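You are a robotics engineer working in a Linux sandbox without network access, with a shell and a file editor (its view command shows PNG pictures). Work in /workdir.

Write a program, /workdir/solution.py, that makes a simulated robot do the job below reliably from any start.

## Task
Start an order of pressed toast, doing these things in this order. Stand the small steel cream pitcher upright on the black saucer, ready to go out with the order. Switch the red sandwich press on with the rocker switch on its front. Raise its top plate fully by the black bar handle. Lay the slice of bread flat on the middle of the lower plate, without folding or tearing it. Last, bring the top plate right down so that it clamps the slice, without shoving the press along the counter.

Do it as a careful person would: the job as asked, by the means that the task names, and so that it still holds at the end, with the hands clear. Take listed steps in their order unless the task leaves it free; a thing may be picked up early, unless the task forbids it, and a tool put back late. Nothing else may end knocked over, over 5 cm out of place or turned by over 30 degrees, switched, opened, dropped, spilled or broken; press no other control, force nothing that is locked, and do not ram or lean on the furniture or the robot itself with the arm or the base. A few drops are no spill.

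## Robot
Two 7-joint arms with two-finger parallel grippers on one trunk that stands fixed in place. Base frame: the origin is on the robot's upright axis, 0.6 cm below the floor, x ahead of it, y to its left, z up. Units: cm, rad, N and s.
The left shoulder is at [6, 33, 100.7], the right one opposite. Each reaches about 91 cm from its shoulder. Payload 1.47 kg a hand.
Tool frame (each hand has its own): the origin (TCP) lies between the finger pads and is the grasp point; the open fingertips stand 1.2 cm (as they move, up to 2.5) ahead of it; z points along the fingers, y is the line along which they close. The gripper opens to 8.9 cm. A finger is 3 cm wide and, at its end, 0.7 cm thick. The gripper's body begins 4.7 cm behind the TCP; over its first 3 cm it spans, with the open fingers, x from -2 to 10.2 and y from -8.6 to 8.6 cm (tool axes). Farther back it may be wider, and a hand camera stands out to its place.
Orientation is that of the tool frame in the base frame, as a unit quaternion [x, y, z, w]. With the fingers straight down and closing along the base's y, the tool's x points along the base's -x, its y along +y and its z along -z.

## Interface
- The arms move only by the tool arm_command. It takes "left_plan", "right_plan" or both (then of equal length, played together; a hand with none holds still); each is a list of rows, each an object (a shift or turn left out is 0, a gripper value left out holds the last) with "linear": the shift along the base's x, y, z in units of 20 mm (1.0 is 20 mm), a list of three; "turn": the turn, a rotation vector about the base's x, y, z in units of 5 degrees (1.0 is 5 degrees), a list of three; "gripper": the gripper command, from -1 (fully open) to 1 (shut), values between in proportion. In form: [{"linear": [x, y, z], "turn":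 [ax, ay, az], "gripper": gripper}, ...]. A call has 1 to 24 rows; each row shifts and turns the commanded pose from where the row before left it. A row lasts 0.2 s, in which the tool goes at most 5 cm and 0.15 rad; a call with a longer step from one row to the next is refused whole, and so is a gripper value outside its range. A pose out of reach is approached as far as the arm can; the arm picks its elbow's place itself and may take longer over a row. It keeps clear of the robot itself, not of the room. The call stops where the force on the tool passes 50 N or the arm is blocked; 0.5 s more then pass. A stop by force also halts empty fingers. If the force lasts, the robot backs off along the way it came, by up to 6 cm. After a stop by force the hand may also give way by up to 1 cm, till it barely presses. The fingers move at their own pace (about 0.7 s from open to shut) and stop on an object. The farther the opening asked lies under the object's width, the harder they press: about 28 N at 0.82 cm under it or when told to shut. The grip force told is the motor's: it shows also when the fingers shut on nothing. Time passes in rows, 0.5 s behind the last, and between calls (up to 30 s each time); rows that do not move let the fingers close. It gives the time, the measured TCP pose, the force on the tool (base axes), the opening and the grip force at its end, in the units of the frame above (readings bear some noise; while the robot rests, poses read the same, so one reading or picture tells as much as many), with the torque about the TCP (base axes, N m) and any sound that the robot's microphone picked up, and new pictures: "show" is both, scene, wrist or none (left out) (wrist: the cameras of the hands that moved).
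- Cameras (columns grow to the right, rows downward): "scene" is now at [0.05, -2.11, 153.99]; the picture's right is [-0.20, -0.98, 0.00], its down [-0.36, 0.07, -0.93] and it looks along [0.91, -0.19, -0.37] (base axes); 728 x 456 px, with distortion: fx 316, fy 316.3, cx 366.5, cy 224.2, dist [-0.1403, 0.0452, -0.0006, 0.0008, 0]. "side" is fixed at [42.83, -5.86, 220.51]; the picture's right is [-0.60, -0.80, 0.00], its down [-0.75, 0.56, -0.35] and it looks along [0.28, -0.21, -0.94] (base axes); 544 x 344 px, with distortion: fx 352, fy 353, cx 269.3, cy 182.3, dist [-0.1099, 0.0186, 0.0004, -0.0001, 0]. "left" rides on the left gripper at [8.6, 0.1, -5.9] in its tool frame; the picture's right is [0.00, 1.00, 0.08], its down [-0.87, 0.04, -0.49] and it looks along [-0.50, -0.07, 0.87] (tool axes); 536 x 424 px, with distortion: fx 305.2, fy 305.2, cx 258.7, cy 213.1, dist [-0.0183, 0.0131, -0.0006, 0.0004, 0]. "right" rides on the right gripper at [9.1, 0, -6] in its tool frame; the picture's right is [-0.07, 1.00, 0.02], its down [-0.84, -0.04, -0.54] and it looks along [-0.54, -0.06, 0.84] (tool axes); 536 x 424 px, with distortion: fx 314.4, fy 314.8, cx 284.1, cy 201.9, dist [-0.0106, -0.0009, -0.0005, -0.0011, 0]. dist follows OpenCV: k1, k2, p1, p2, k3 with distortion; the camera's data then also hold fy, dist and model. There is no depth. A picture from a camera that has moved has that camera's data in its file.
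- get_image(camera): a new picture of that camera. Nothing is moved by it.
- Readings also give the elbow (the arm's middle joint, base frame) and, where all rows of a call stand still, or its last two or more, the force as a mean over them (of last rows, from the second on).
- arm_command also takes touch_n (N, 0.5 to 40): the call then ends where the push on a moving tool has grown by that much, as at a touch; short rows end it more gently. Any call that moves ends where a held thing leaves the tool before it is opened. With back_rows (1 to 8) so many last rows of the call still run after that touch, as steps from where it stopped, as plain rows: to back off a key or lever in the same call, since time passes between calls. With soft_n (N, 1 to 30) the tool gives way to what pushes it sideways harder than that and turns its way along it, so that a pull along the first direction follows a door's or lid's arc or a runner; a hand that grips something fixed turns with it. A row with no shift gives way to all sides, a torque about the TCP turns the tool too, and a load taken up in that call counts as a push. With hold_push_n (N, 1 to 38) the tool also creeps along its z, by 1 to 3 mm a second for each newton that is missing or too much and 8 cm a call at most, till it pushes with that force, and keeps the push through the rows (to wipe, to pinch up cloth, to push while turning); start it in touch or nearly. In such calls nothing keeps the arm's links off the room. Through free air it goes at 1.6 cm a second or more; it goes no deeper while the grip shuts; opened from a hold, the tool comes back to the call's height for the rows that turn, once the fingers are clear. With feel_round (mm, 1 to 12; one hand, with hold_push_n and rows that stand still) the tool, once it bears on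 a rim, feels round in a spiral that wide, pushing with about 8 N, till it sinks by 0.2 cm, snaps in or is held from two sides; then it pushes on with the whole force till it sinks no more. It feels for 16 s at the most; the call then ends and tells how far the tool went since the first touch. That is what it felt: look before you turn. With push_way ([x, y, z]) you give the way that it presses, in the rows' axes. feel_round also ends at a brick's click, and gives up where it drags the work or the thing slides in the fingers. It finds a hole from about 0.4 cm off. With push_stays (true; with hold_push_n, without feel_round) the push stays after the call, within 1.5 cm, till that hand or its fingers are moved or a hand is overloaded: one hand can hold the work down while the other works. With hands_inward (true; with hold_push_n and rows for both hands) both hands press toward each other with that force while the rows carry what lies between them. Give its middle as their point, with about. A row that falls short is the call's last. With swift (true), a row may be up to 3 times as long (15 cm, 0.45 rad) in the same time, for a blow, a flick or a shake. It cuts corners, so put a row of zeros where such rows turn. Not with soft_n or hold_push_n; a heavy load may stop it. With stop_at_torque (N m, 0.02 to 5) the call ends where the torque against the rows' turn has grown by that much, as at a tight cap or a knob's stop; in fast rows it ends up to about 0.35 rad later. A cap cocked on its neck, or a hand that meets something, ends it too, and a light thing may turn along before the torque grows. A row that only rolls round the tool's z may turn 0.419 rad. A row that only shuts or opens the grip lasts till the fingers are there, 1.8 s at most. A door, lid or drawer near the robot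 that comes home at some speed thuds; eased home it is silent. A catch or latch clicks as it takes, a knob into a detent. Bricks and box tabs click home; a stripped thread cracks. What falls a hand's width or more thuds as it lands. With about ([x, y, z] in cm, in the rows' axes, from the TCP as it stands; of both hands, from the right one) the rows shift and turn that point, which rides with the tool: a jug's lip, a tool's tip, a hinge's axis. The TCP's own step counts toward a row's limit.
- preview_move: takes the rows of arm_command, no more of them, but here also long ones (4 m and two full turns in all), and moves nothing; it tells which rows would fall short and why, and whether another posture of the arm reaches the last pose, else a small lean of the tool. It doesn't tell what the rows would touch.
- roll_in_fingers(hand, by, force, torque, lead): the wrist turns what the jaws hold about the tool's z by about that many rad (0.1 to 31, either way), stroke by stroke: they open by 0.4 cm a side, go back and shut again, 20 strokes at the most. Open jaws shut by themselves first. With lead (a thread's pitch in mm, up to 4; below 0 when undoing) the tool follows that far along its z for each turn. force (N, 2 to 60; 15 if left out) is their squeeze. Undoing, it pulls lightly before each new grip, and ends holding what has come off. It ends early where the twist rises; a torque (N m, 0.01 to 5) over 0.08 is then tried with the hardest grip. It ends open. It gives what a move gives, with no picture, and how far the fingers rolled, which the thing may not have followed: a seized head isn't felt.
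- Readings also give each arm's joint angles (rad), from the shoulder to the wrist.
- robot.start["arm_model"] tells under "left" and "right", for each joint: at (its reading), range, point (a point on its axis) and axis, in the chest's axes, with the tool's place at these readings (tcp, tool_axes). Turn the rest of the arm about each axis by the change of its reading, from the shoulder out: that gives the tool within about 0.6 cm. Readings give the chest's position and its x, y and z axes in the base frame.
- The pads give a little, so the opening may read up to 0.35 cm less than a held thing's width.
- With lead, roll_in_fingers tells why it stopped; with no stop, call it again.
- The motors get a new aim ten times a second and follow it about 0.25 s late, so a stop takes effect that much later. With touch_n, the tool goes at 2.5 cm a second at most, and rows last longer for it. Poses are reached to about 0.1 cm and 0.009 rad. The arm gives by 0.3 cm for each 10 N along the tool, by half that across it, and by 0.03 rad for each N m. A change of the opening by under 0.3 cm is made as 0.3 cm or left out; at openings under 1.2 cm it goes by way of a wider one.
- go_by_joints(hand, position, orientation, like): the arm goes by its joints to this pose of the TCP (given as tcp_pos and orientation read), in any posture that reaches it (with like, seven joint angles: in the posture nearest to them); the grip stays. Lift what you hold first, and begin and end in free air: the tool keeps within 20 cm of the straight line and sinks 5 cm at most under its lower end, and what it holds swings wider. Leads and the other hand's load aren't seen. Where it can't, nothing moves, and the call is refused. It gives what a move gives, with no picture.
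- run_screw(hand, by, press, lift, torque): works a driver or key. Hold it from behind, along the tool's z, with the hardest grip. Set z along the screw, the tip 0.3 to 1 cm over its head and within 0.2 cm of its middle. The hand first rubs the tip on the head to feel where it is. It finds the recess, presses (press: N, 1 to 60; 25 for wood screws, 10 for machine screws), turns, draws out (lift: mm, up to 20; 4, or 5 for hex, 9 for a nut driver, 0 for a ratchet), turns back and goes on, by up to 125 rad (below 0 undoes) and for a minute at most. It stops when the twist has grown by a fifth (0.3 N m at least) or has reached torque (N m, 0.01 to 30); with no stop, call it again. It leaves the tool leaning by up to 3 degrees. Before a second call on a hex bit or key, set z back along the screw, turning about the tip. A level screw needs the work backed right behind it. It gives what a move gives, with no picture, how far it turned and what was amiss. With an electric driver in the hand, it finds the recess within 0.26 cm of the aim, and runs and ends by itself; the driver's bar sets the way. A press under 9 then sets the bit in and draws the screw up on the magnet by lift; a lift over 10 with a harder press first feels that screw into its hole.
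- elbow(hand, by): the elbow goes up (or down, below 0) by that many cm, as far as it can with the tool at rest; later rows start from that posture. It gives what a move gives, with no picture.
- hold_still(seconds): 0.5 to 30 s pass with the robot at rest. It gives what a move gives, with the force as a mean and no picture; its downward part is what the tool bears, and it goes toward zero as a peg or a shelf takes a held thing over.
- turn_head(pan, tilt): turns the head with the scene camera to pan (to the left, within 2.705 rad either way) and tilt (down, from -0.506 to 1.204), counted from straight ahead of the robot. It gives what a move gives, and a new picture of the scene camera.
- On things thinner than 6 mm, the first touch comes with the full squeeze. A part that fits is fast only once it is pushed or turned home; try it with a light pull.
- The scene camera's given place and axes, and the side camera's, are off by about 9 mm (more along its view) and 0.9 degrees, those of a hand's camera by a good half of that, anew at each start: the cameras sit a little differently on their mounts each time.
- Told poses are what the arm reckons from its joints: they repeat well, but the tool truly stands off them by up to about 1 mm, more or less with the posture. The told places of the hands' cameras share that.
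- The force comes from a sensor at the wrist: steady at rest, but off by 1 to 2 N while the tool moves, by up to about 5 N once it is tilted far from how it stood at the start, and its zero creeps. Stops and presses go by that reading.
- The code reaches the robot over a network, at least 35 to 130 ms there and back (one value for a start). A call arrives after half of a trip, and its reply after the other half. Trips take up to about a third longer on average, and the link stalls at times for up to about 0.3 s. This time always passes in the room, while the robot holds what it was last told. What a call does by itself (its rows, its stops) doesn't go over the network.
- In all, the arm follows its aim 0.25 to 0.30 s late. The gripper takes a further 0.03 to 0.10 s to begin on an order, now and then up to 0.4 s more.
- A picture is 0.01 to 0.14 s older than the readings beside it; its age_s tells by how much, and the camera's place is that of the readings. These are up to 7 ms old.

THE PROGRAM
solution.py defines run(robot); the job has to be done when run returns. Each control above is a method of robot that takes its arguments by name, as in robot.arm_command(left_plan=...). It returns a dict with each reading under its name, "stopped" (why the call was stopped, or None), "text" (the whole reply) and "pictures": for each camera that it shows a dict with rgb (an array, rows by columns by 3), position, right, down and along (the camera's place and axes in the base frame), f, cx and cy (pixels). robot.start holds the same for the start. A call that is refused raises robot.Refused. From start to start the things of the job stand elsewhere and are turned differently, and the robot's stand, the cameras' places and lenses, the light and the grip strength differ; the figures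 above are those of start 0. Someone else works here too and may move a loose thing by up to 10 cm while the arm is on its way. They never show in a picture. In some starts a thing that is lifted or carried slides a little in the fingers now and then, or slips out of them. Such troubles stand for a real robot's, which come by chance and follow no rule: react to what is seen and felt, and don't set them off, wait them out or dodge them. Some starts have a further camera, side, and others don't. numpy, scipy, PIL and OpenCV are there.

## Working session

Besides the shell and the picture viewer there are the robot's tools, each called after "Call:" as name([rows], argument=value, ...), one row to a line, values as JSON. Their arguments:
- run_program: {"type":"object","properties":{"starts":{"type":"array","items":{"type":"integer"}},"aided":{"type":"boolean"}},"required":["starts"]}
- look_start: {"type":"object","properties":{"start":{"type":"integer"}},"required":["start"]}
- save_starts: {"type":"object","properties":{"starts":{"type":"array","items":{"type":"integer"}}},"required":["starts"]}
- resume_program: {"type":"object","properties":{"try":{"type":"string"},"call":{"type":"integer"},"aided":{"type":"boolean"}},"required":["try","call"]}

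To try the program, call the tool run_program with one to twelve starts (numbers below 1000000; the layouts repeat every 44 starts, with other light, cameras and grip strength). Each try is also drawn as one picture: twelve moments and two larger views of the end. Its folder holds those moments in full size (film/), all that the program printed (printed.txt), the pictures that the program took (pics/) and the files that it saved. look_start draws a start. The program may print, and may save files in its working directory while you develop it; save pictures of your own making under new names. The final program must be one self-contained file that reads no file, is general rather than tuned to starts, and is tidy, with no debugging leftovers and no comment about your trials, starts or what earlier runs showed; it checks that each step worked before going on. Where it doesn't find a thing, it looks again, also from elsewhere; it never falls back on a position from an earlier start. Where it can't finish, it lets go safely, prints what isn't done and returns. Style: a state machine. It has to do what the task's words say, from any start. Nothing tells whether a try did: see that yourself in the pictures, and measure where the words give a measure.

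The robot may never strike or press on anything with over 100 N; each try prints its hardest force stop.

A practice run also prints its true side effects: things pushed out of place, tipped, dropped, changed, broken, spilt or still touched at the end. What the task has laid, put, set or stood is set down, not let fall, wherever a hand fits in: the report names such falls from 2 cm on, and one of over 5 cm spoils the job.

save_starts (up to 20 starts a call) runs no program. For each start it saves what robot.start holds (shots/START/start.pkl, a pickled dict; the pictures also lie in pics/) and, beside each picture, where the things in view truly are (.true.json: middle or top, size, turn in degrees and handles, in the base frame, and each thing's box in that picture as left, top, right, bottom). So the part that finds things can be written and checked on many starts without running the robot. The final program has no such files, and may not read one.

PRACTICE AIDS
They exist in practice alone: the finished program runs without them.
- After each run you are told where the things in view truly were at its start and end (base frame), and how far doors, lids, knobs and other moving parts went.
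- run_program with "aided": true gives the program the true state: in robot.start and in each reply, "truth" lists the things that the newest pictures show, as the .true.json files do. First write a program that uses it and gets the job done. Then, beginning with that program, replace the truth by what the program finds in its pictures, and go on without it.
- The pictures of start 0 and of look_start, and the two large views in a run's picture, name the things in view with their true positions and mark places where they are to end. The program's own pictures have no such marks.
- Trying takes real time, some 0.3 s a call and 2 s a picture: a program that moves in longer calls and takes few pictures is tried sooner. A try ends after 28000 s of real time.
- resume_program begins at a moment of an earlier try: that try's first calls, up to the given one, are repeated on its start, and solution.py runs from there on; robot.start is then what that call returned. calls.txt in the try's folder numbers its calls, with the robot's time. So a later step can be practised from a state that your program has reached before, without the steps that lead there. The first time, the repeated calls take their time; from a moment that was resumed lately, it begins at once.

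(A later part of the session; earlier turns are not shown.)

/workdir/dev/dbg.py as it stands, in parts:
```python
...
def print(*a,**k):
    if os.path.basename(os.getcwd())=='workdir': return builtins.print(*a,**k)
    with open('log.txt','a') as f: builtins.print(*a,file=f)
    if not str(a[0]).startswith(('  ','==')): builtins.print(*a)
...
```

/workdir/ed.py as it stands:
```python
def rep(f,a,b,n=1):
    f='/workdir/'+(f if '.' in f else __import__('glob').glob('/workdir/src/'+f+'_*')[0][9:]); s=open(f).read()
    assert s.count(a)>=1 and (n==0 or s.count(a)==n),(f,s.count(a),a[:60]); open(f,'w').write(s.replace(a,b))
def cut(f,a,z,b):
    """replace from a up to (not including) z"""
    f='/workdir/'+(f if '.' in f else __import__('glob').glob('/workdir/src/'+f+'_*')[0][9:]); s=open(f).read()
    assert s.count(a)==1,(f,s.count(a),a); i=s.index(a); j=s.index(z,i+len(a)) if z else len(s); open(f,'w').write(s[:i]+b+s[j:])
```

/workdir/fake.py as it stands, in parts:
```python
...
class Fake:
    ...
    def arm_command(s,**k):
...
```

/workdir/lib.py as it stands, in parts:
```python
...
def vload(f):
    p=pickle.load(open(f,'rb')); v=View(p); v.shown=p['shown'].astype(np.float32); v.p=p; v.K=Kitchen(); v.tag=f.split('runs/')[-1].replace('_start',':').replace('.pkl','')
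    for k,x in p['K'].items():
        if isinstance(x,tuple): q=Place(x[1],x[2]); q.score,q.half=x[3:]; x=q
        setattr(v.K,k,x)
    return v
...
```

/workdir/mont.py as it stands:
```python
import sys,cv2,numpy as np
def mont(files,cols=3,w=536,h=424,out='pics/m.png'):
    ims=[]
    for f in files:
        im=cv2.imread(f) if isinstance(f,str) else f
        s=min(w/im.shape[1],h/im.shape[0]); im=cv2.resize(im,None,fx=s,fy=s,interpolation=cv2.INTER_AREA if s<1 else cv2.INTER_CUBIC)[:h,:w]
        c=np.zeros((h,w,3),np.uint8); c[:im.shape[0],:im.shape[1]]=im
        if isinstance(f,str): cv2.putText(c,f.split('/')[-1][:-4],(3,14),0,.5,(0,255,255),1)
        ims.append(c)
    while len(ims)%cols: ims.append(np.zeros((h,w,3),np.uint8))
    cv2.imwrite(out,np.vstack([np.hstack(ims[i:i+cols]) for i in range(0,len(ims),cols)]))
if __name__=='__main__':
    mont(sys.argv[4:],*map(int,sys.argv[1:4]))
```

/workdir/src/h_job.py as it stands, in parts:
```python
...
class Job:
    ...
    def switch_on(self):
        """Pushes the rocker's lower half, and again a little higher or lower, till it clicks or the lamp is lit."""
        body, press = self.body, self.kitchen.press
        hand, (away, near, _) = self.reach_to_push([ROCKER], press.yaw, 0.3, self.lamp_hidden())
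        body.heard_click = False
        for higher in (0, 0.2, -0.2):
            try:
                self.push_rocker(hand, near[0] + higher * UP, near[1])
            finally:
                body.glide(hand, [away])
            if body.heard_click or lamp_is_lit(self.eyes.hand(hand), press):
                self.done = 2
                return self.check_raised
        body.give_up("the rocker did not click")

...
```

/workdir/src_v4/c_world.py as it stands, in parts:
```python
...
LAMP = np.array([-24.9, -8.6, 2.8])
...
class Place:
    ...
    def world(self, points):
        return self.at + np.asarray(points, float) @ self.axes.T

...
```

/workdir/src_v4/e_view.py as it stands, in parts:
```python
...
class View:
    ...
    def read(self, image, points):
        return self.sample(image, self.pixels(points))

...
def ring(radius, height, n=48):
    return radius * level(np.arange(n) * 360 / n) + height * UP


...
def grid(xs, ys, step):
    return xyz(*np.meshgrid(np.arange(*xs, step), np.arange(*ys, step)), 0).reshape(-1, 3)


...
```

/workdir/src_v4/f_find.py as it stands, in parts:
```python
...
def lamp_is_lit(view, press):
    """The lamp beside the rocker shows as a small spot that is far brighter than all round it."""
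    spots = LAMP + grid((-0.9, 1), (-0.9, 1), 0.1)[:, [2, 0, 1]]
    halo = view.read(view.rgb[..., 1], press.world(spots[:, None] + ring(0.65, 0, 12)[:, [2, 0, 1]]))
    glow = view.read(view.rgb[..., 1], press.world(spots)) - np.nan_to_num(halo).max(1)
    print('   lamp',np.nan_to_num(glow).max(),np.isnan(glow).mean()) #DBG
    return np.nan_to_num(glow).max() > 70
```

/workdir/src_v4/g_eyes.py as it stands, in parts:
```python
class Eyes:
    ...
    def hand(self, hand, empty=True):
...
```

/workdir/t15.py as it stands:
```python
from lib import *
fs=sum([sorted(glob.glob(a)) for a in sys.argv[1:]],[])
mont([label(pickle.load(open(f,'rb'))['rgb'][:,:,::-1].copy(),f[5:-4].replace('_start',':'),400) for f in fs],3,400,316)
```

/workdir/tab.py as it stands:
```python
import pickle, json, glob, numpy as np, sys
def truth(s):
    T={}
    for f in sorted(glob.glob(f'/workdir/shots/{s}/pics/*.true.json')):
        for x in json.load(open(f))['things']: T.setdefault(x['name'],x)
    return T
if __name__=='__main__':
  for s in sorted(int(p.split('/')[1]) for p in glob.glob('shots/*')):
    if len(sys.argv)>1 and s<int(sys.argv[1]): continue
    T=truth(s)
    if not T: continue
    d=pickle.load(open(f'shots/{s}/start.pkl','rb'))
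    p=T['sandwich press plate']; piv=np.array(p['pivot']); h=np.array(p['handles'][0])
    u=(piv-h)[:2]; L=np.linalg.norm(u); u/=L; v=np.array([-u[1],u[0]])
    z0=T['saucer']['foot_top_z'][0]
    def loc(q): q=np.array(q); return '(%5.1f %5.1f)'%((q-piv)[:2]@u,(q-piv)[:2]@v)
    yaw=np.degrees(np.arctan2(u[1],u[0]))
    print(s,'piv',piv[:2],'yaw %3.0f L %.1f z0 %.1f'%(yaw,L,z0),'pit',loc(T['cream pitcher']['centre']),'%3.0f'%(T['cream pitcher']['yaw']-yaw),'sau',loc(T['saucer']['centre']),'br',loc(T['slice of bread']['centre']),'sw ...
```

Call:
run_program(starts=[156,358,163,400,405,411,417,424], aided=true)

```text
start 156: the program ran to its end; ended at 119 s after 64 calls; force stops 0; side effects: none; picture: runs/062_start156/film.png
truly, at the start (base frame, cm): cream pitcher middle [72.2, -41.4, 96.7], turned 49.0 degrees; saucer middle [79.0, -18.4, 93.3], turned 49.0 degrees; sandwich press plate middle [49.1, -53.4, 101.5], turned to -0.0 degrees (shut 0.0, open 100.0); slice of bread middle [55.8, -27.9, 92.9]
truly, at the end (base frame, cm): cream pitcher middle [80.2, -17.3, 97.6], turned 53.0 degrees; saucer middle [79.0, -18.4, 93.3], turned 49.0 degrees; sandwich press switch middle [33.8, -57.4, 95.0], turned to 7.0 degrees (shut -7.0, open 7.0); sandwich press plate middle [49.1, -53.4, 101.5], turned to -0.0 degrees (shut 0.0, open 100.0); slice of bread middle [55.8, -27.9, 92.9]; sandwich press middle [51.1, -54.5, 95.6], turned -119.0 degrees; bowl middle [23.1, -64.8, 94.6], turned 132.0 degrees; soup drawer middle [59.5, -39.5, 76.9], slid to 0.0 (shut 0.0, open 34.0)
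truly, parts that move: sandwich press plate turns from 0 (shut) to 100 (open) degrees: -0 at the start, -0 to -0 on the way, -0 at the end; sandwich press switch turns from -7 (shut) to 7 (open) degrees: -7 at the start, -7 to 7 on the way, 7 at the end; soup drawer slides from 0 (shut) to 340 (open) mm: 0 at the start, 0 to 0 on the way, 0 at the end; soup kettle heat dial turns from 210 (shut) to 0 (open) degrees: 210 at the start, 210 to 210 on the way, 210 at the end; waffle drawer slides from 0 (shut) to 340 (open) mm: 40.2 at the start, 40.2 to 40.2 on the way, 40.2 at the end; oat ring knob turns from 0 (shut) to 300 (open) degrees: 0 at the start, 0 to 0 on the way, 0 at the end; corn flake knob turns from 0 (shut) to 300 (open) degrees: 0 at the start, 0 to 0 on the way, 0 at the end; cereal drawer slides from 0 (shut) to 340 (open) mm: 0 at the start, 0 to 0 on the way, 0 at the end

start 358: the program ran to its end; ended at 154 s after 94 calls; force stops 0; side effects: none; picture: runs/062_start358/film.png
truly, at the start (base frame, cm): cream pitcher middle [57.0, 18.0, 95.2], turned 91.0 degrees; saucer middle [45.0, 35.7, 91.8], turned -95.0 degrees; sandwich press switch middle [42.3, -20.5, 93.7], turned to -7.0 degrees (shut -7.0, open 7.0); sandwich press plate middle [52.5, -8.4, 100.1], turned to -0.0 degrees (shut 0.0, open 100.0); slice of bread middle [39.3, 16.9, 91.4]; sugar pourer middle [29.1, -55.3, 140.9], turned -150.0 degrees; sugar pourer middle [20.2, -55.8, 140.9], turned -169.0 degrees; grape bin lid middle [24.2, -63.5, 117.2], turned to -0.0 degrees (shut 0.0, open 85.0); oat ring knob middle [64.8, -30.7, 117.2], turned to 0.0 degrees (shut 0.0, open 300.0); soup kettle lid middle [75.8, 29.2, 123.2], turned -54.0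 degrees; sugar pourer lid middle [29.1, -55.2, 147.0], turned to -0.0 degrees (shut 0.0, open 100.0); bowl middle [49.4, -38.1, 93.1], turned -138.0 degrees; soup kettle heat dial middle [61.7, 18.9, 95.9], turned to 210.0 degrees (shut 210.0, open 0.0); sugar pourer middle [11.7, -56.5, 140.9], turned 149.0 degrees; berry bin lid middle [13.0, -64.3, 117.2], turned to -0.0 degrees (shut 0.0, open 85.0); grape jelly portion middle [25.9, -68.2, 110.6], turned 179.0 degrees
truly, at the end (base frame, cm): cream pitcher middle [45.1, 37.2, 96.1], turned 87.0 degrees; saucer middle [45.0, 35.7, 91.8], turned -95.0 degrees; sandwich press switch middle [43.1, -19.6, 93.4], turned to 7.0 degrees (shut -7.0, open 7.0); sandwich press plate middle [52.6, -7.0, 100.0], turned to -0.0 degrees (shut 0.0, open 100.0); slice of bread middle [39.3, 16.9, 91.4]; sandwich press middle [54.9, -6.6, 94.1], turned -81.0 degrees; bowl middle [49.4, -38.1, 93.1], turned -138.0 degrees; oat ring knob middle [64.8, -30.7, 117.2], turned to 0.0 degrees (shut 0.0, open 300.0); soup kettle heat dial middle [61.7, 18.9, 95.9], turned to 210.0 degrees (shut 210.0, open 0.0)
truly, parts that move: sandwich press switch turns from -7 (shut) to 7 (open) degrees: -7 at the start, -7 to 7 on the way, 7 at the end; sandwich press plate turns from 0 (shut) to 100 (open) degrees: -0 at the start, -0 to -0 on the way, -0 at the end; grape bin lid turns from 0 (shut) to 85 (open) degrees: -0 at the start, -0 to -0 on the way, -0 at the end; oat ring knob turns from 0 (shut) to 300 (open) degrees: 0 at the start, 0 to 0 on the way, 0 at the end; sugar pourer lid turns from 0 (shut) to 100 (open) degrees: -0 at the start, -0 to -0 on the way, -0 at the end; soup kettle heat dial turns from 210 (shut) to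 0 (open) degrees: 210 at the start, 210 to 210 on the way, 210 at the end; berry bin lid turns from 0 (shut) to 85 (open) degrees: -0 at the start, -0 to -0 on the way, -0 at the end; corn flake knob turns from 0 (shut) to 300 (open) degrees: 0 at the start, 0 to 0 on the way, 0 at the end

start 163: the program ran to its end; ended at 125 s after 65 calls; force stops 0; side effects: none; picture: runs/062_start163/film.png
truly, at the start (base frame, cm): cream pitcher middle [71.0, 14.4, 95.5], turned 99.0 degrees; saucer middle [51.3, 32.0, 92.0], turned 99.0 degrees; sandwich press switch middle [49.7, -22.7, 93.7], turned to -7.0 degrees (shut -7.0, open 7.0); sandwich press plate middle [60.2, -10.9, 100.3], turned to -0.0 degrees (shut 0.0, open 100.0); slice of bread middle [50.0, 13.4, 91.6]; sugar pourer middle [32.5, -56.6, 141.1], turned -158.0 degrees; sugar pourer middle [23.6, -55.8, 141.1], turned -177.0 degrees; grape bin lid middle [26.5, -64.0, 117.5], turned to -0.0 degrees (shut 0.0, open 85.0); sugar pourer middle [15.1, -55.4, 141.1], turned 141.0 degrees; sugar pourer lid middle [32.5, -56.6, 147.1], turned to -0.0 degrees (shut 0.0, open 100.0); bowl middle [47.3, -39.6, 93.3], turned 127.0 degrees; sugar pourer lid middle [23.6, -55.7, 147.1], turned to -0.0 degrees (shut 0.0, open 100.0); berry bin lid middle [15.3, -63.3, 117.5], turned to -0.0 degrees (shut 0.0, open 85.0); sugar pourer middle [32.0, -65.8, 141.1], turned 164.0 degrees; sugar pourer lid middle [15.2, -55.3, 147.1], turned to -0.0 degrees (shut 0.0, open 100.0); sugar pourer middle [23.3, -65.4, 141.1], turned -175.0 degrees
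truly, at the end (base frame, cm): cream pitcher middle [51.0, 33.7, 96.4], turned 99.0 degrees; saucer middle [51.3, 32.0, 92.0], turned 99.0 degrees; sandwich press switch middle [49.7, -22.7, 93.7], turned to 7.0 degrees (shut -7.0, open 7.0); sandwich press plate middle [60.2, -10.9, 100.3], turned to -0.0 degrees (shut 0.0, open 100.0); slice of bread middle [50.0, 13.4, 91.6]; sandwich press middle [62.6, -10.7, 94.3], turned -86.0 degrees; bowl middle [47.3, -39.6, 93.3], turned 127.0 degrees; rice puffs box middle [89.7, 25.6, 156.5], turned -94.0 degrees; rice puffs box middle [89.0, 15.1, 156.5], turned -94.0 degrees; bran flakes box middle [90.5, 36.0, 156.5], turned -94.0 degrees; oat ring knob middle [71.3, -37.3, 117.5], turned to 0.0 degrees (shut 0.0, open 300.0); soup kettle lid middle [83.5, 33.8, 123.5], turned -88.0 degrees; oatmeal box middle [88.3, 4.6, 156.5], turned -94.0 degrees; bran flakes box middle [91.2, 46.5, 156.5], turned -94.0 degrees
truly, parts that move: sandwich press switch turns from -7 (shut) to 7 (open) degrees: -7 at the start, -7 to 7 on the way, 7 at the end; sandwich press plate turns from 0 (shut) to 100 (open) degrees: -0 at the start, -0 to -0 on the way, -0 at the end; grape bin lid turns from 0 (shut) to 85 (open) degrees: -0 at the start, -0 to -0 on the way, -0 at the end; sugar pourer lid turns from 0 (shut) to 100 (open) degrees: -0 at the start, -0 to -0 on the way, -0 at the end; sugar pourer lid turns from 0 (shut) to 100 (open) degrees: -0 at the start, -0 to -0 on the way, -0 at the end; berry bin lid turns from 0 (shut) to 85 (open) degrees: -0 at the start, -0 to -0 on the way, -0 at the end; sugar pourer lid turns from 0 (shut) to 100 (open) degrees: -0 at the start, -0 to -0 on the way, -0 at the end; oat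 ring knob turns from 0 (shut) to 300 (open) degrees: 0 at the start, 0 to 0 on the way, 0 at the end

start 400: the program ran to its end; ended at 111 s after 59 calls; force stops 0; side effects: none; picture: runs/062_start400/film.png
truly, at the start (base frame, cm): cream pitcher middle [67.2, -42.7, 96.3], turned 65.0 degrees; saucer middle [67.8, -17.3, 92.8], turned 124.0 degrees; sandwich press plate middle [44.3, -55.9, 101.1], turned to -0.0 degrees (shut 0.0, open 100.0); slice of bread middle [53.7, -33.5, 92.4]
truly, at the end (base frame, cm): cream pitcher middle [68.6, -15.8, 97.2], turned 65.0 degrees; saucer middle [67.8, -17.3, 92.8], turned 124.0 degrees; sandwich press switch middle [29.1, -60.3, 94.5], turned to 7.0 degrees (shut -7.0, open 7.0); sandwich press plate middle [44.3, -55.9, 101.1], turned to -0.0 degrees (shut 0.0, open 100.0); slice of bread middle [53.7, -33.5, 92.4]; sandwich press middle [46.4, -56.9, 95.1], turned -118.0 degrees; bowl middle [18.1, -76.5, 94.1], turned 95.0 degrees; soup drawer middle [55.8, -36.7, 76.5], slid to 5.15 (shut 0.0, open 34.0)
truly, parts that move: sandwich press plate turns from 0 (shut) to 100 (open) degrees: -0 at the start, -0 to -0 on the way, -0 at the end; sandwich press switch turns from -7 (shut) to 7 (open) degrees: -7 at the start, -7 to 7 on the way, 7 at the end; soup drawer slides from 0 (shut) to 340 (open) mm: 51.5 at the start, 51.5 to 51.5 on the way, 51.5 at the end; soup kettle heat dial turns from 210 (shut) to 0 (open) degrees: 210 at the start, 210 to 210 on the way, 210 at the end; waffle drawer slides from 0 (shut) to 340 (open) mm: 59.1 at the start, 59.1 to 59.1 on the way, 59.1 at the end; oat ring knob turns from 0 (shut) to 300 (open) degrees: 0 at the start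, 0 to 0 on the way, 0 at the end; corn flake knob turns from 0 (shut) to 300 (open) degrees: 0 at the start, 0 to 0 on the way, 0 at the end; cereal drawer slides from 0 (shut) to 340 (open) mm: 43.6 at the start, 43.6 to 43.6 on the way, 43.6 at the end

start 405: the program ran to its end; ended at 127 s after 69 calls; force stops 0; side effects: none; picture: runs/062_start405/film.png
truly, at the start (base frame, cm): cream pitcher middle [58.8, -45.9, 96.4], turned 37.0 degrees; saucer middle [63.5, -22.2, 93.0], turned 102.0 degrees; sandwich press plate middle [34.1, -57.2, 101.2], turned to -0.0 degrees (shut 0.0, open 100.0); slice of bread middle [44.6, -29.6, 92.5]
truly, at the end (base frame, cm): cream pitcher middle [64.6, -21.3, 97.3], turned 37.0 degrees; saucer middle [63.5, -22.2, 93.0], turned 102.0 degrees; sandwich press plate middle [34.2, -57.2, 101.2], turned to -0.0 degrees (shut 0.0, open 100.0); slice of bread middle [44.6, -29.6, 92.5]; bowl middle [8.1, -72.4, 94.3], turned 109.0 degrees; sandwich press middle [36.1, -58.5, 95.2], turned -124.0 degrees; oat ring knob middle [25.5, -84.0, 118.4], turned to 0.0 degrees (shut 0.0, open 300.0)
truly, parts that move: sandwich press plate turns from 0 (shut) to 100 (open) degrees: -0 at the start, -0 to -0 on the way, -0 at the end; oat ring knob turns from 0 (shut) to 300 (open) degrees: 0 at the start, 0 to 0 on the way, 0 at the end; sandwich press switch turns from -7 (shut) to 7 (open) degrees: -7 at the start, -7 to -7 on the way, -7 at the end; soup drawer slides from 0 (shut) to 340 (open) mm: 58.1 at the start, 58.1 to 58.1 on the way, 58.1 at the end; soup kettle heat dial turns from 210 (shut) to 0 (open) degrees: 210 at the start, 210 to 210 on the way, 210 at the end; corn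 flake knob turns from 0 (shut) to 300 (open) degrees: 0 at the start, 0 to 0 on the way, 0 at the end; cereal drawer slides from 0 (shut) to 340 (open) mm: 0 at the start, 0 to 0 on the way, 0 at the end; grape bin lid turns from 0 (shut) to 85 (open) degrees: 16.8 at the start, 16.8 to 16.8 on the way, 16.8 at the end

start 411: the program ran to its end; ended at 120 s after 61 calls; force stops 0; side effects: none; picture: runs/062_start411/film.png
truly, at the start (base frame, cm): cream pitcher middle [59.3, -47.7, 94.9], turned 49.0 degrees; saucer middle [61.3, -28.9, 91.5], turned -50.0 degrees; sandwich press switch middle [22.5, -63.6, 93.2], turned to -7.0 degrees (shut -7.0, open 7.0); sandwich press plate middle [38.1, -60.7, 99.7], turned to -0.0 degrees (shut 0.0, open 100.0); slice of bread middle [51.1, -39.0, 91.1]
truly, at the end (base frame, cm): cream pitcher middle [62.7, -27.9, 95.8], turned 49.0 degrees; saucer middle [61.3, -28.9, 91.5], turned -50.0 degrees; sandwich press plate middle [38.1, -60.7, 99.7], turned to -0.0 degrees (shut 0.0, open 100.0); slice of bread middle [51.1, -39.0, 91.1]; sandwich press middle [40.0, -62.0, 93.8], turned -124.0 degrees; bowl middle [7.4, -77.3, 92.8], turned 173.0 degrees; oat ring knob middle [25.8, -89.9, 116.9], turned to 0.0 degrees (shut 0.0, open 300.0)
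truly, parts that move: sandwich press switch turns from -7 (shut) to 7 (open) degrees: -7 at the start, -7 to -7 on the way, -7 at the end; sandwich press plate turns from 0 (shut) to 100 (open) degrees: -0 at the start, -0 to -0 on the way, -0 at the end; oat ring knob turns from 0 (shut) to 300 (open) degrees: 0 at the start, 0 to 0 on the way, 0 at the end; soup kettle heat dial turns from 210 (shut) to 0 (open) degrees: 210 at the start, 210 to 210 on the way, 210 at the end; soup drawer slides from 0 (shut) to 340 (open) mm: 0 at the start, 0 to 0 on the way, 0 at the end; cereal drawer slides from 0 (shut) to 340 (open) mm: 0 at the start, 0 to 0 on the way, 0 at the end

start 417: the program ran to its end; ended at 115 s after 63 calls; force stops 0; side effects: none; picture: runs/062_start417/film.png
truly, at the start (base frame, cm): cream pitcher middle [77.4, 19.7, 95.6], turned 106.0 degrees; saucer middle [60.2, 38.8, 92.2], turned 178.0 degrees; sandwich press switch middle [59.7, -19.1, 93.9], turned to -7.0 degrees (shut -7.0, open 7.0); sandwich press plate middle [70.2, -7.3, 100.4], turned to -0.0 degrees (shut 0.0, open 100.0); slice of bread middle [61.2, 17.1, 91.7]; sugar pourer middle [39.5, -67.8, 141.7], turned -169.0 degrees; sugar pourer middle [31.0, -68.5, 141.7], turned 149.0 degrees; sugar pourer middle [21.9, -69.2, 141.7], turned 179.0 degrees; sugar pourer middle [48.4, -67.4, 141.7], turned -150.0 degrees; bowl middle [62.0, -39.2, 93.5], turned 152.0 degrees; berry bin lid middle [32.3, -76.4, 118.6], turned to 7.3 degrees (shut 0.0, open 85.0); batter cup middle [58.4, 54.6, 96.6], turned 176.0 degrees; grape bin lid middle [43.5, -75.5, 117.6], turned to -0.0 degrees (shut 0.0, open 85.0); sugar pourer middle [13.5, -69.6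, 141.7], turned -180.0 degrees
truly, at the end (base frame, cm): cream pitcher middle [59.9, 40.8, 96.5], turned 108.0 degrees; saucer middle [60.2, 38.8, 92.2], turned 178.0 degrees; sandwich press plate middle [70.2, -7.3, 100.4], turned to -0.0 degrees (shut 0.0, open 100.0); slice of bread middle [61.2, 17.1, 91.7]; sandwich press middle [72.5, -7.1, 94.4], turned -86.0 degrees; bowl middle [62.0, -39.2, 93.5], turned 152.0 degrees; oat ring knob middle [84.1, -42.8, 117.6], turned to 0.0 degrees (shut 0.0, open 300.0)
truly, parts that move: sandwich press switch turns from -7 (shut) to 7 (open) degrees: -7 at the start, -7 to 7 on the way, 7 at the end; sandwich press plate turns from 0 (shut) to 100 (open) degrees: -0 at the start, -0 to -0 on the way, -0 at the end; berry bin lid turns from 0 (shut) to 85 (open) degrees: 7.3 at the start, 7.3 to 7.3 on the way, 7.3 at the end; grape bin lid turns from 0 (shut) to 85 (open) degrees: -0 at the start, -0 to -0 on the way, -0 at the end; soup kettle heat dial turns from 210 (shut) to 0 (open) degrees: 210 at the start, 210 to 210 on the way, 210 at the end; oat ring knob turns from 0 (shut) to 300 (open) degrees: 0 at the start, 0 to 0 on the way, 0 at the end; soup drawer slides from 0 (shut) to 340 (open) mm: 0 at the start, 0 to 0 on the way, 0 at the end; waffle drawer slides from 0 (shut) to 340 (open) mm: 0 at the start, 0 to 0 on the way, 0 at the end

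start 424: the program ran to its end; ended at 132 s after 71 calls; force stops 0; side effects: none; picture: runs/062_start424/film.png
truly, at the start (base frame, cm): cream pitcher middle [63.6, 26.3, 94.9], turned 106.0 degrees; saucer middle [50.1, 52.0, 91.5], turned -20.0 degrees; sandwich press switch middle [48.4, -13.2, 93.2], turned to -7.0 degrees (shut -7.0, open 7.0); sandwich press plate middle [56.1, 0.7, 99.7], turned to -0.0 degrees (shut 0.0, open 100.0); slice of bread middle [48.0, 24.0, 91.1]; sugar pourer middle [29.8, -54.7, 140.7], turned -170.0 degrees; sugar pourer middle [38.7, -54.5, 140.7], turned -151.0 degrees; grape bin lid middle [33.6, -62.5, 117.0], turned to -0.0 degrees (shut 0.0, open 85.0); berry bin lid middle [22.4, -63.1, 117.0], turned to -0.0 degrees (shut 0.0, open 85.0); bowl middle [55.6, -27.3, 92.8], turned 179.0 degrees; oat ring knob middle [74.9, -30.8, 116.9], turned to 0.0 degrees (shut 0.0, open 300.0)
truly, at the end (base frame, cm): cream pitcher middle [49.9, 53.3, 95.8], turned 105.0 degrees; saucer middle [50.1, 52.0, 91.5], turned -20.0 degrees; sandwich press switch middle [48.4, -13.2, 93.2], turned to 7.0 degrees (shut -7.0, open 7.0); sandwich press plate middle [56.1, 0.7, 99.7], turned to -0.0 degrees (shut 0.0, open 100.0); slice of bread middle [48.0, 24.0, 91.1]; sandwich press middle [58.3, 1.3, 93.8], turned -73.0 degrees; bowl middle [55.6, -27.3, 92.8], turned 179.0 degrees; oatmeal box middle [87.5, 2.3, 155.3], turned -87.0 degrees; oatmeal box middle [87.0, 12.8, 155.3], turned -87.0 degrees; rice puffs box middle [86.5, 23.3, 155.3], turned -87.0 degrees
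truly, parts that move: sandwich press switch turns from -7 (shut) to 7 (open) degrees: -7 at the start, -7 to 7 on the way, 7 at the end; sandwich press plate turns from 0 (shut) to 100 (open) degrees: -0 at the start, -0 to -0 on the way, -0 at the end; grape bin lid turns from 0 (shut) to 85 (open) degrees: -0 at the start, -0 to -0 on the way, -0 at the end; berry bin lid turns from 0 (shut) to 85 (open) degrees: -0 at the start, -0 to -0 on the way, -0 at the end; oat ring knob turns from 0 (shut) to 300 (open) degrees: 0 at the start, 0 to 0 on the way, 0 at the end; soup kettle heat dial turns from 210 (shut) to 0 (open) degrees: 210 at the start, 210 to 210 on the way, 210 at the end; soup drawer slides from 0 (shut) to 340 (open) mm: 0 at the start, 0 to 0 on the way, 0 at the end; waffle drawer slides from 0 (shut) to 340 (open) mm: 0 at the start, 0 to 0 on the way, 0 at the end
```

```bash
cd /workdir; for s in 156 358 163 400 405 411 417 424; do echo "-- $s"; sed -n '/== switch_on/,$p' runs/062_start$s/log.txt | grep -v "fingers\|TOUCH" | cut -c1-110; done; export OMP_NUM_THREADS=1; python t15.py 'runs/062_*/v*lit*' >/dev/null 2>&1
```

```text
-- 156
== switch_on call 41 t 83.6 real 179
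   chose right 0.48 [(-45, 70)] [-0.39 -0.71  0.4   2.37 -0.48  1.39  1.56]
   lamp 3.4671173 0.0
   UNLIT -> check_press
   chose right 8.92 [(40, 35, -45)] [-0.97 -0.04 -0.67  2.43 -2.19 -1.27 -0.03]
   pushed 0.2 [-4.9   0.33  4.2 ] [ 1.02  0.01 -0.08]
   pushed 0.4 [-10.51  -0.32   7.4 ] [ 1.08  0.03 -0.16]
   pushed 0.6 [-15.44  -0.13  10.9 ] [ 1.11  0.01 -0.25]
   pushed 0.8 [-18.96   0.4   13.7 ] [ 1.1   0.01 -0.3 ]
    heard: click 56
   click True
   chose right 0.58 [(-45, 70)] [-0.39 -0.71  0.4   2.37 -0.48  1.39  1.56]
   lamp 43.249054 0.0
   LIT -> check_press
-- 358
== switch_on call 73 t 121.6 real 250
   chose right 0.41 [(-45, 70)] [ 0.09 -0.57  0.83  2.18 -0.33  1.37  1.62]
   lamp 1.1593857 0.0
   UNLIT -> check_press
   chose right 5.53 [(40, 30, -60)] [-0.95 -0.32  0.26  2.91 -1.79 -1.18 -0.46]
   pushed 0.2 [-3.96 -0.13  3.7 ] [ 1.26 -0.11 -0.06]
   pushed 0.4 [-4.4  -1.78  3.5 ] [ 1.52 -0.16 -0.22]
    heard: click 86
   pushed 0.6 [-2.87 -0.99  1.5 ] [ 1.66 -0.13 -0.51]
   click True
   chose right 0.51 [(-30, 70)] [-0.09 -1.08  0.82  2.42  0.11  1.16  0.99]
   lamp 124.51257 0.0
   LIT -> check_raised
-- 163
== switch_on call 48 t 91.4 real 191
   chose left 0.31 [(-15, 70)] [ 0.89  0.01  0.24  1.89 -0.72  0.82  1.19]
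   lamp 9.381088 0.0
   UNLIT -> check_press
   chose right 7.7 [(40, 35, -45)] [-1.05 -0.99  0.67  2.84  1.55  1.43 -2.67]
    heard: click 58
   pushed 0.2 [-6.27  0.63  2.6 ] [ 1.22  0.05 -0.15]
   click True
   chose right 0.49 [(-30, 70)] [-0.11 -0.69  0.77  2.3  -0.24  1.09  1.27]
   lamp 95.027405 0.0
   LIT -> check_raised
-- 400
== switch_on call 39 t 80.7 real 161
   chose right 0.57 [(0, 80)] [ 0.06 -1.39 -0.35  2.56 -0.65  1.45  0.49]
   lamp 5.449768 0.0
   UNLIT -> check_press
   chose right 2.56 [(30, 15, -45)] [ 0.04 -0.86 -1.87  2.43 -2.6  -0.94  0.11]
   pushed 0.2 [-4.55 -1.22  2.3 ] [ 0.99 -0.09  0.  ]
    heard: click 50
   pushed 0.4 [-4.6  -0.69  2.  ] [ 1.18 -0.07 -0.25]
   click True
   chose right 0.68 [(-45, 70)] [ 0.89 -1.02 -0.35  2.47 -0.98  2.    1.94]
   lamp 95.47533 0.0
   LIT -> check_raised
-- 405
== switch_on call 46 t 93.2 real 186
   chose right 0.61 [(0, 80)] [-2.06 -1.34  0.07  2.55  0.6   1.72 -1.11]
   lamp 1.0911102 0.0
   UNLIT -> check_press
   chose right 4.75 [(30, 20, -45)] [-1.14 -0.9  -1.15  2.75  0.37  1.32 -2.77]
   pushed 0.2 [-5.16 -0.25  3.2 ] [ 1.21  0.08 -0.09]
    heard: click 59
   pushed 0.4 [-5.84 -0.84  2.3 ] [ 1.36  0.03 -0.31]
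   click True
   chose right 0.62 [(0, 80)] [-2.06 -1.34  0.07  2.55  0.6   1.72 -1.11]
   lamp 38.81549 0.0
   LIT -> check_press
-- 411
== switch_on call 43 t 91.4 real 182
   chose right 0.6 [(15, 80)] [-0.36 -1.39 -0.54  2.53 -0.46  1.37 -0.19]
   lamp 2.4177933 0.0
   UNLIT -> check_press
   chose right 4.04 [(30, 20, -45)] [-0.06 -0.8  -1.89  2.32 -2.66 -1.01  0.18]
   pushed 0.2 [-4.11  1.1   3.9 ] [ 0.91 -0.1  -0.02]
    heard: click 54
   pushed 0.4 [-4.16  0.1   2.9 ] [ 1.04 -0.07 -0.27]
   click True
   chose right 0.7 [(0, 70)] [-1.7  -0.8  -0.13  2.46 -2.55 -1.15  1.92]
   lamp 100.85178 0.0
   LIT -> check_raised
-- 417
== switch_on call 40 t 77.8 real 157
   chose left 0.16 [(0, 70)] [-1.23 -0.66  1.92  1.44  0.03  0.98  0.98]
   lamp 6.4576874 0.0
   UNLIT -> check_press
   chose right 3.98 [(40, 15, -30)] [-0.89  0.36  0.54  2.58 -1.26 -1.05 -0.34]
   pushed 0.2 [-5.12 -1.29  1.4 ] [ 0.79  0.04 -0.05]
    heard: click 55
   pushed 0.4 [-5.71 -1.14  0.6 ] [ 0.93  0.03 -0.33]
   click True
   chose right 0.34 [(0, 70)] [-0.01 -0.62  0.38  2.5   0.02  0.52  0.3 ]
   lamp 130.31657 0.0
   LIT -> check_raised
-- 424
== switch_on call 53 t 105.3 real 236
   chose left 0.23 [(-15, 70)] [-0.12 -0.56  1.04  2.2  -0.02  0.68  0.78]
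   lamp 1.0141525 0.0
   UNLIT -> check_press
   chose left 4.29 [(-30, 5, 30)] [ 1.29  0.26  0.02  2.31 -1.94  1.25  2.08]
   pushed 0.2 [-2.94  1.33  1.2 ] [ 0.82  0.04 -0.17]
    heard: click 64
   pushed 0.4 [-2.86  0.57  0.2 ] [ 1.03  0.09 -0.39]
   click True
   chose left 0.29 [(-15, 70)] [ 1.29 -0.23 -0.16  2.14 -0.8   0.9   1.32]
   lamp 119.154495 0.0
   LIT -> check_raised
```

View /workdir/pics/m.png

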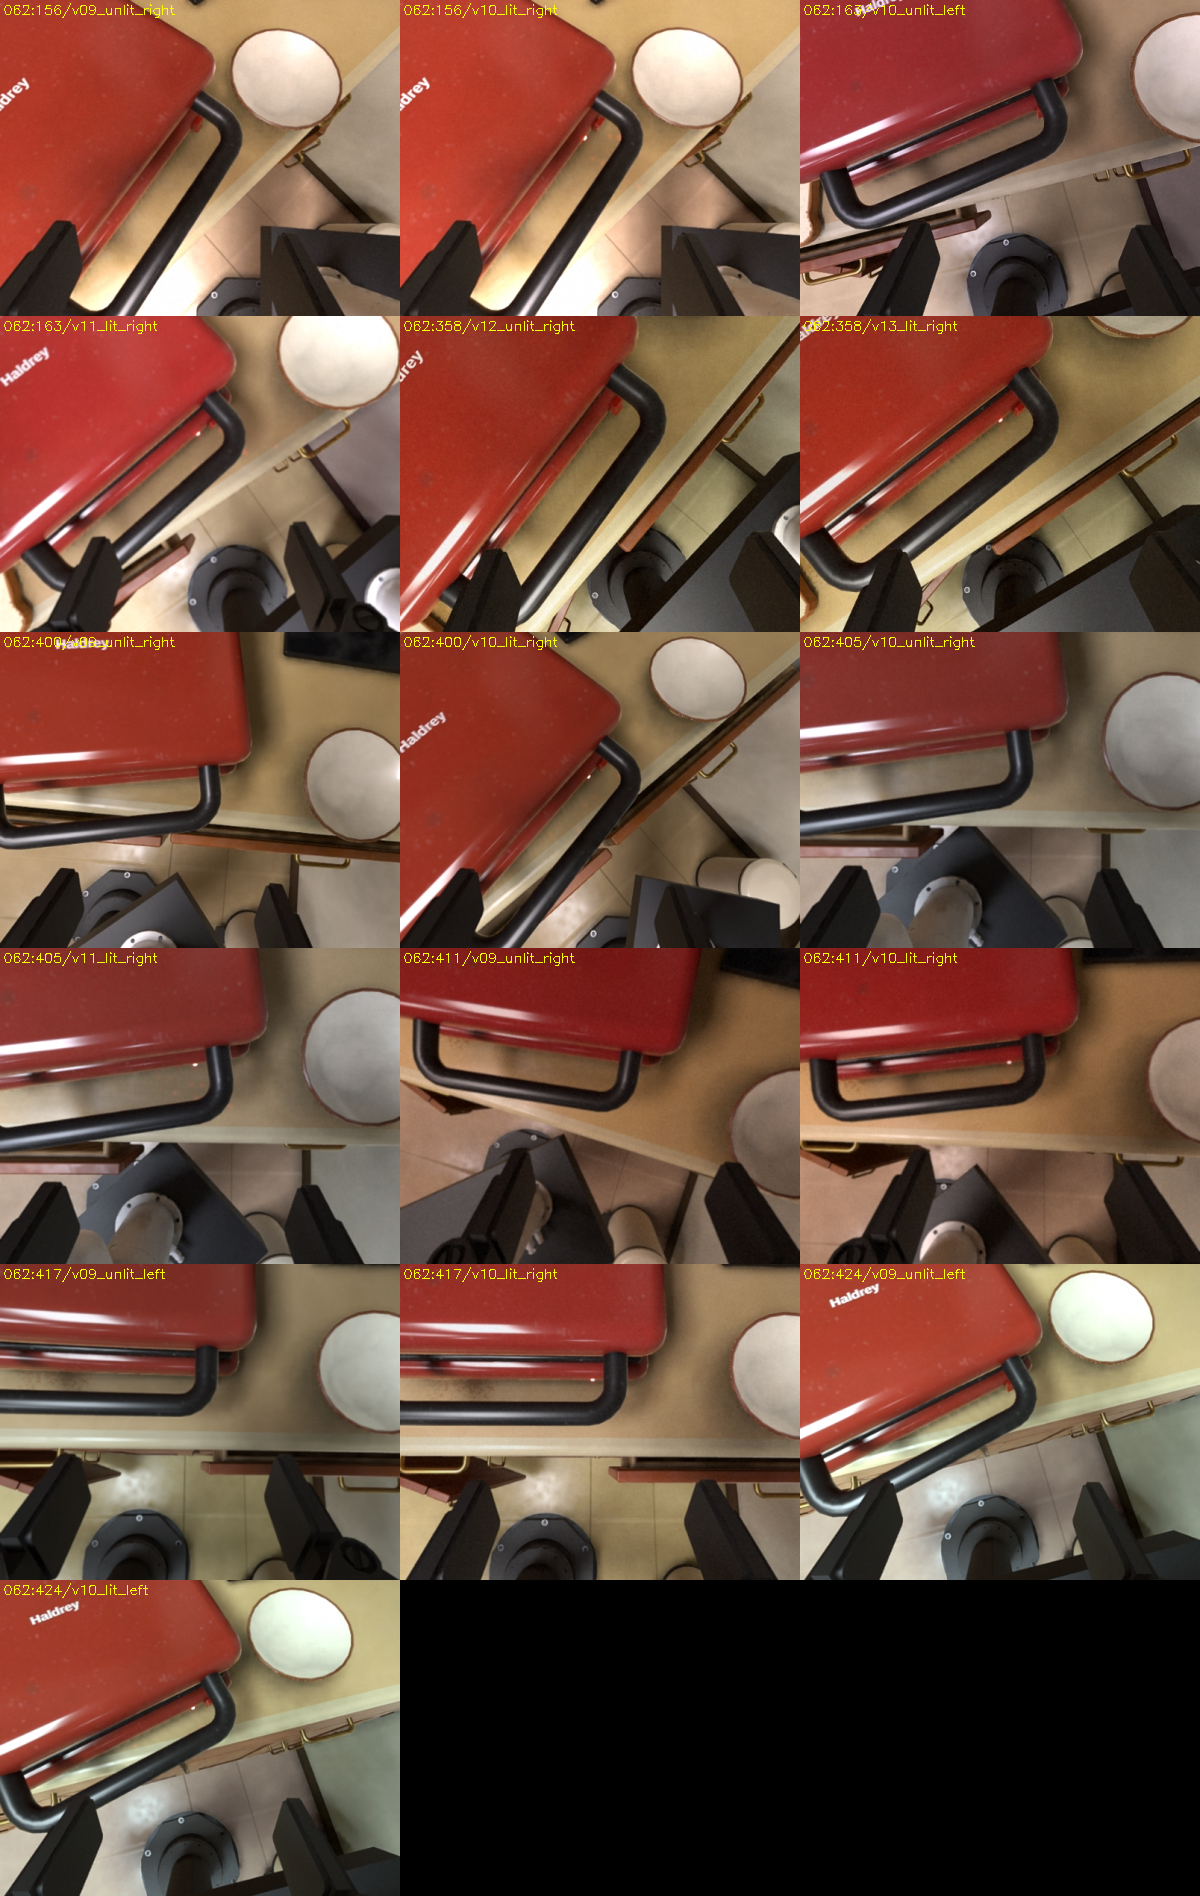

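```bash
cd /workdir; cat > solution.py <<'EOF'
def run(robot):
    r = robot.arm_command(right_plan=[{"linear": [0.3, 0.6, 0.2]}] * 8, show="wrist")
    print([(x["name"], x.get("now")) for x in r["truth"] if "switch" in x["name"]])
EOF
tail -2 runs/062_start405/calls.txt; sed -n 1,40p lib.py
```

```text
67 126.5 s arm_command
68 126.6 s get_image
import glob
for _f in sorted(glob.glob('/workdir/src/*.py')): exec(compile(open(_f).read(),_f,'exec'))
import pickle, json, sys, time
from mont import mont
from tab import truth
from dev.cam import load
def start(s): return pickle.load(open(f'/workdir/shots/{s}/start.pkl','rb'))
np.set_printoptions(precision=2,suppress=True,linewidth=170)
CAL11={'left':np.array([.38,-.36,-.1]),'right':np.array([-.4,.37,-.42])}
def v11(f):
    f=glob.glob('/workdir/runs/'+f[:3]+'_start11/v'+f[3:]+'*')[0]; p=pickle.load(open(f,'rb')); v=View(p); v.p=p
    if 'pose' in p:
        v.at=v.at-p['pose'][1]@CAL11['left' if 'left' in f else 'right']; b=hand_balls(p['opening']); v.hide(p['pose'][0]+b[:,:3]@p['pose'][1].T,b[:,3]+.5)
    return v
def draw(v,things,k=2,crop=None):
    im=cv2.resize((255*(v.rgb[:,:,::-1]/255.)**.8*(.6+.4*v.shown[...,None])).astype(np.uint8),None,fx=k,fy=k,interpolation=cv2.INTER_CUBIC)
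    allp=[]
    for P in things:
        for p in (v.pixels(P)+.5)*k:
            if np.abs(p).max()<1e4: cv2.circle(im,tuple(p.astype(int)),1 if k>1.5 else 0,(0,255,0),-1); allp.append(p)
    if crop and allp:
        a=np.clip(np.min(allp,0)-crop,0,np.array(im.shape[1::-1])-10).astype(int); b=np.maximum(np.max(allp,0)+crop,10).astype(int); im=im[a[1]:b[1],a[0]:b[0]]
    return im
def head(s):
    d=start(s); v=View(d['pictures']['scene'])
    for h in HANDS:
        c,r=Arm(d['arm_model'][h],np.array(d['chest position'])).balls(np.array([d[h+'_joint angles']]),OPEN); v.hide(c[0],r+1.2)
    return v
def tplaces(T):
    z0=T['saucer']['foot_top_z'][0]; p=T['sandwich press plate']; o={}
    o['press']=Place(p['pivot'][:2]+[z0],bearing(np.subtract(p['pivot'],p['handles'][0])))
    c=T['cream pitcher']; o['pitcher']=Place(np.r_[c['centre'][:2],z0]-1.55*level(c['yaw']),c['yaw'])
    for n,m in(('saucer','saucer'),('bowl','bowl'),('bread','slice of bread')):
        if m in T: o[n]=Place(T[m]['centre'][:2]+[z0])
    k=np.array(T['slice of bread']['corners']); o['bread'].yaw=bearing(k[1]-k[0]+k[2]-k[3])
    return o
def vload(f):
    p=pickle.load(open(f,'rb')); v=View(p); v.shown=p['shown'].astype(np.float32); v.p=p; v.K=Kitchen(); v.tag=f.split('runs/')[-1].replace('_start',':').replace('.pkl','')
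    for k,x in p['K'].items():
        if isinstance(x,tuple): q=Place(x[1],x[2]); q.score,q.half=x[3:]; x=q
```

Call:
resume_program(try="062_start405", call=69, aided=true)

```text
refused: call: 1 to 68 in that try
```

Call:
resume_program(try="062_start405", call=68, aided=true)

```text
start 405: the program ran to its end; ended at 130 s after 1 calls; force stops 0; side effects: none; picture: runs/063_start405/film.png
truly, at the start (base frame, cm): cream pitcher middle [58.8, -45.9, 96.4], turned 37.0 degrees; saucer middle [63.5, -22.2, 93.0], turned 102.0 degrees; sandwich press plate middle [34.1, -57.2, 101.2], turned to -0.0 degrees (shut 0.0, open 100.0); slice of bread middle [44.6, -29.6, 92.5]
truly, at the end (base frame, cm): cream pitcher middle [64.6, -21.2, 97.3], turned 37.0 degrees; saucer middle [63.5, -22.2, 93.0], turned 102.0 degrees; sandwich press switch middle [18.6, -59.9, 94.6], turned to 7.0 degrees (shut -7.0, open 7.0); sandwich press plate middle [34.2, -57.2, 101.2], turned to -0.0 degrees (shut 0.0, open 100.0); slice of bread middle [44.6, -29.6, 92.5]; sandwich press middle [36.1, -58.5, 95.2], turned -124.0 degrees; bowl middle [8.1, -72.4, 94.3], turned 109.0 degrees; oat ring knob middle [25.5, -84.0, 118.4], turned to 0.0 degrees (shut 0.0, open 300.0)
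truly, parts that move: sandwich press plate turns from 0 (shut) to 100 (open) degrees: -0 at the start, -0 to -0 on the way, -0 at the end; oat ring knob turns from 0 (shut) to 300 (open) degrees: 0 at the start, 0 to 0 on the way, 0 at the end; soup drawer slides from 0 (shut) to 340 (open) mm: 58.1 at the start, 58.1 to 58.1 on the way, 58.1 at the end; soup kettle heat dial turns from 210 (shut) to 0 (open) degrees: 210 at the start, 210 to 210 on the way, 210 at the end; corn flake knob turns from 0 (shut) to 300 (open) degrees: 0 at the start, 0 to 0 on the way, 0 at the end; cereal drawer slides from 0 (shut) to 340 (open) mm: 0 at the start, 0 to 0 on the way, 0 at the end; grape bin lid turns from 0 (shut) to 85 (open) degrees: 16.8 at the start, 16.8 to 16.8 on the way, 16.8 at the end; berry bin lid turns from 0 (shut) to 85 (open) degrees: 11.3 at the start, 11.3 to 11.3 on the way, 11.3 at the end
[('sandwich press switch', 7.0)]
```

```bash
cd /workdir; export OMP_NUM_THREADS=1 OPENBLAS_NUM_THREADS=1; cat > t44.py <<'EOF'
from lib import *
def glow(view,press,offs):
    spots = LAMP + grid((-0.9, 1), (-0.9, 1), 0.1)[:, [2, 0, 1]]
    halo = view.read(view.rgb[..., 1], press.world(spots[:, None] + offs))
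    g = view.read(view.rgb[..., 1], press.world(spots)) - np.nan_to_num(halo).max(1)
    return np.nan_to_num(g).max()
A=ring(0.65, 0, 12)[:, [2, 0, 1]]
B=np.array([(0,y,z) for y in(-.7,.7) for z in(-.6,-.3,0,.3,.6)])
R={}
for f in sorted(glob.glob('runs/0[3-6]*/v*_switch_on_*')+glob.glob('runs/062*/v*lit*')+glob.glob('runs/0[56]*/v*_check_press_*')+glob.glob('runs/06*/v*_align_[lr]*')):
    try: v=vload(f)
    except Exception as e: continue
    if v.K.press is None: continue
    sw=v.p['truth'].get('sandwich press switch',{}).get('now',-7)
    kind=f.split('/')[-1][4:].rsplit('_',1)[0]
    on=kind=='lit' or sw>0
    R.setdefault((kind,on),[]).append((glow(v,v.K.press,A),glow(v,v.K.press,B),v.tag))
for k,r in sorted(R.items()):
    a=np.array([x[:2] for x in r]); print(k,len(r))
    for j in (0,1): s=np.sort(a[:,j]).round().astype(int); print('    ',s[:28] if k[1] else s[-14:])
EOF
python t44.py
```

```text
('align', False) 27
     [1 1 1 1 2 2 2 2 3 3 4 4 4 5]
     [0 1 1 1 3 3 3 3 3 3 4 5 7 8]
('check_press', False) 61
     [ 4  4  4  5  5  6  6  8  8  8  9  9 11 12]
     [ 6  6  7  7  7  7  9  9  9  9 10 11 13 36]
('check_press', True) 5
     [-13  -3   3  18  26]
     [ 74 107 116 129 138]
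('lit', True) 8
     [ 39  43  95  95 101 119 125 130]
     [155 157 158 161 170 172 174 195]
('switch_on', False) 304
     [ 25  26  27  27  30  30  31  32  33  45  51 173 183 188]
     [ 25  25  28  28  28  29  31  31  36  36  45 179 182 188]
('switch_on', True) 183
     [-9 -4 -3  0  0  0  0  0  0  0  0  0  0  1  1  3  3  5  5  5  6  6  6  7  7 10 18 26]
     [-2 -1  0  0  0  0  0  0  0  0  0  0  2  5 11 12 14 21 22 23 24 24 24 25 25 25 27 27]
('unlit', False) 8
     [1 1 1 2 3 5 6 9]
     [ 3  4  4  5  7  7  9 10]
```

```bash
cd /workdir; export OMP_NUM_THREADS=1 OPENBLAS_NUM_THREADS=1; cat >> t44.py <<'EOF'
for x in R['switch_on',False]:
    if x[1]>40: print(x)
EOF
python t44.py | tail -4; cat > /tmp/e.py <<'EOF'
from ed import *
rep('f','''far brighter than all round it."""''','''far brighter than all to its left and right."""''')
rep('f','''    halo = view.read(view.rgb[..., 1], press.world(spots[:, None] + ring(0.65, 0, 12)[:, [2, 0, 1]]))
''','''    beside = [(0, y, z) for y in (-0.7, 0.7) for z in np.linspace(-0.6, 0.6, 5)]
    halo = view.read(view.rgb[..., 1], press.world(spots[:, None] + beside))
''')
rep('f','np.nan_to_num(glow).max() > 70','np.nan_to_num(glow).max() > 90')
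rep('h','if body.heard_click or lamp_is_lit(self.eyes.hand(hand), press):','if lamp_is_lit(self.eyes.hand(hand), press) or body.heard_click:')
EOF
PYTHONPATH=. python /tmp/e.py
```

```text
(np.float32(173.36719), np.float32(188.472), '038:24/v14_switch_on_right')
(np.float32(44.726204), np.float32(45.45836), '042:244/v12_switch_on_right')
(np.float32(188.14285), np.float32(181.84464), '042:244/v13_switch_on_right')
(np.float32(182.89603), np.float32(178.84808), '046:112/v10_switch_on_right')
```

```bash
cd /workdir; export OMP_NUM_THREADS=1; cat t15.py; python - <<'EOF'
from lib import *
ims=[]
for f in ['runs/038_start24/v14_switch_on_right.pkl','runs/042_start244/v12_switch_on_right.pkl','runs/042_start244/v13_switch_on_right.pkl','runs/046_start112/v10_switch_on_right.pkl']:
    v=vload(f); ims.append(cv2.resize(v.rgb.astype(np.uint8)[:,:,::-1],(400,316)))
cv2.imwrite('pics/m.png',np.hstack(ims))
EOF
```

```text
from lib import *
fs=sum([sorted(glob.glob(a)) for a in sys.argv[1:]],[])
mont([label(pickle.load(open(f,'rb'))['rgb'][:,:,::-1].copy(),f[5:-4].replace('_start',':'),400) for f in fs],3,400,316)
```

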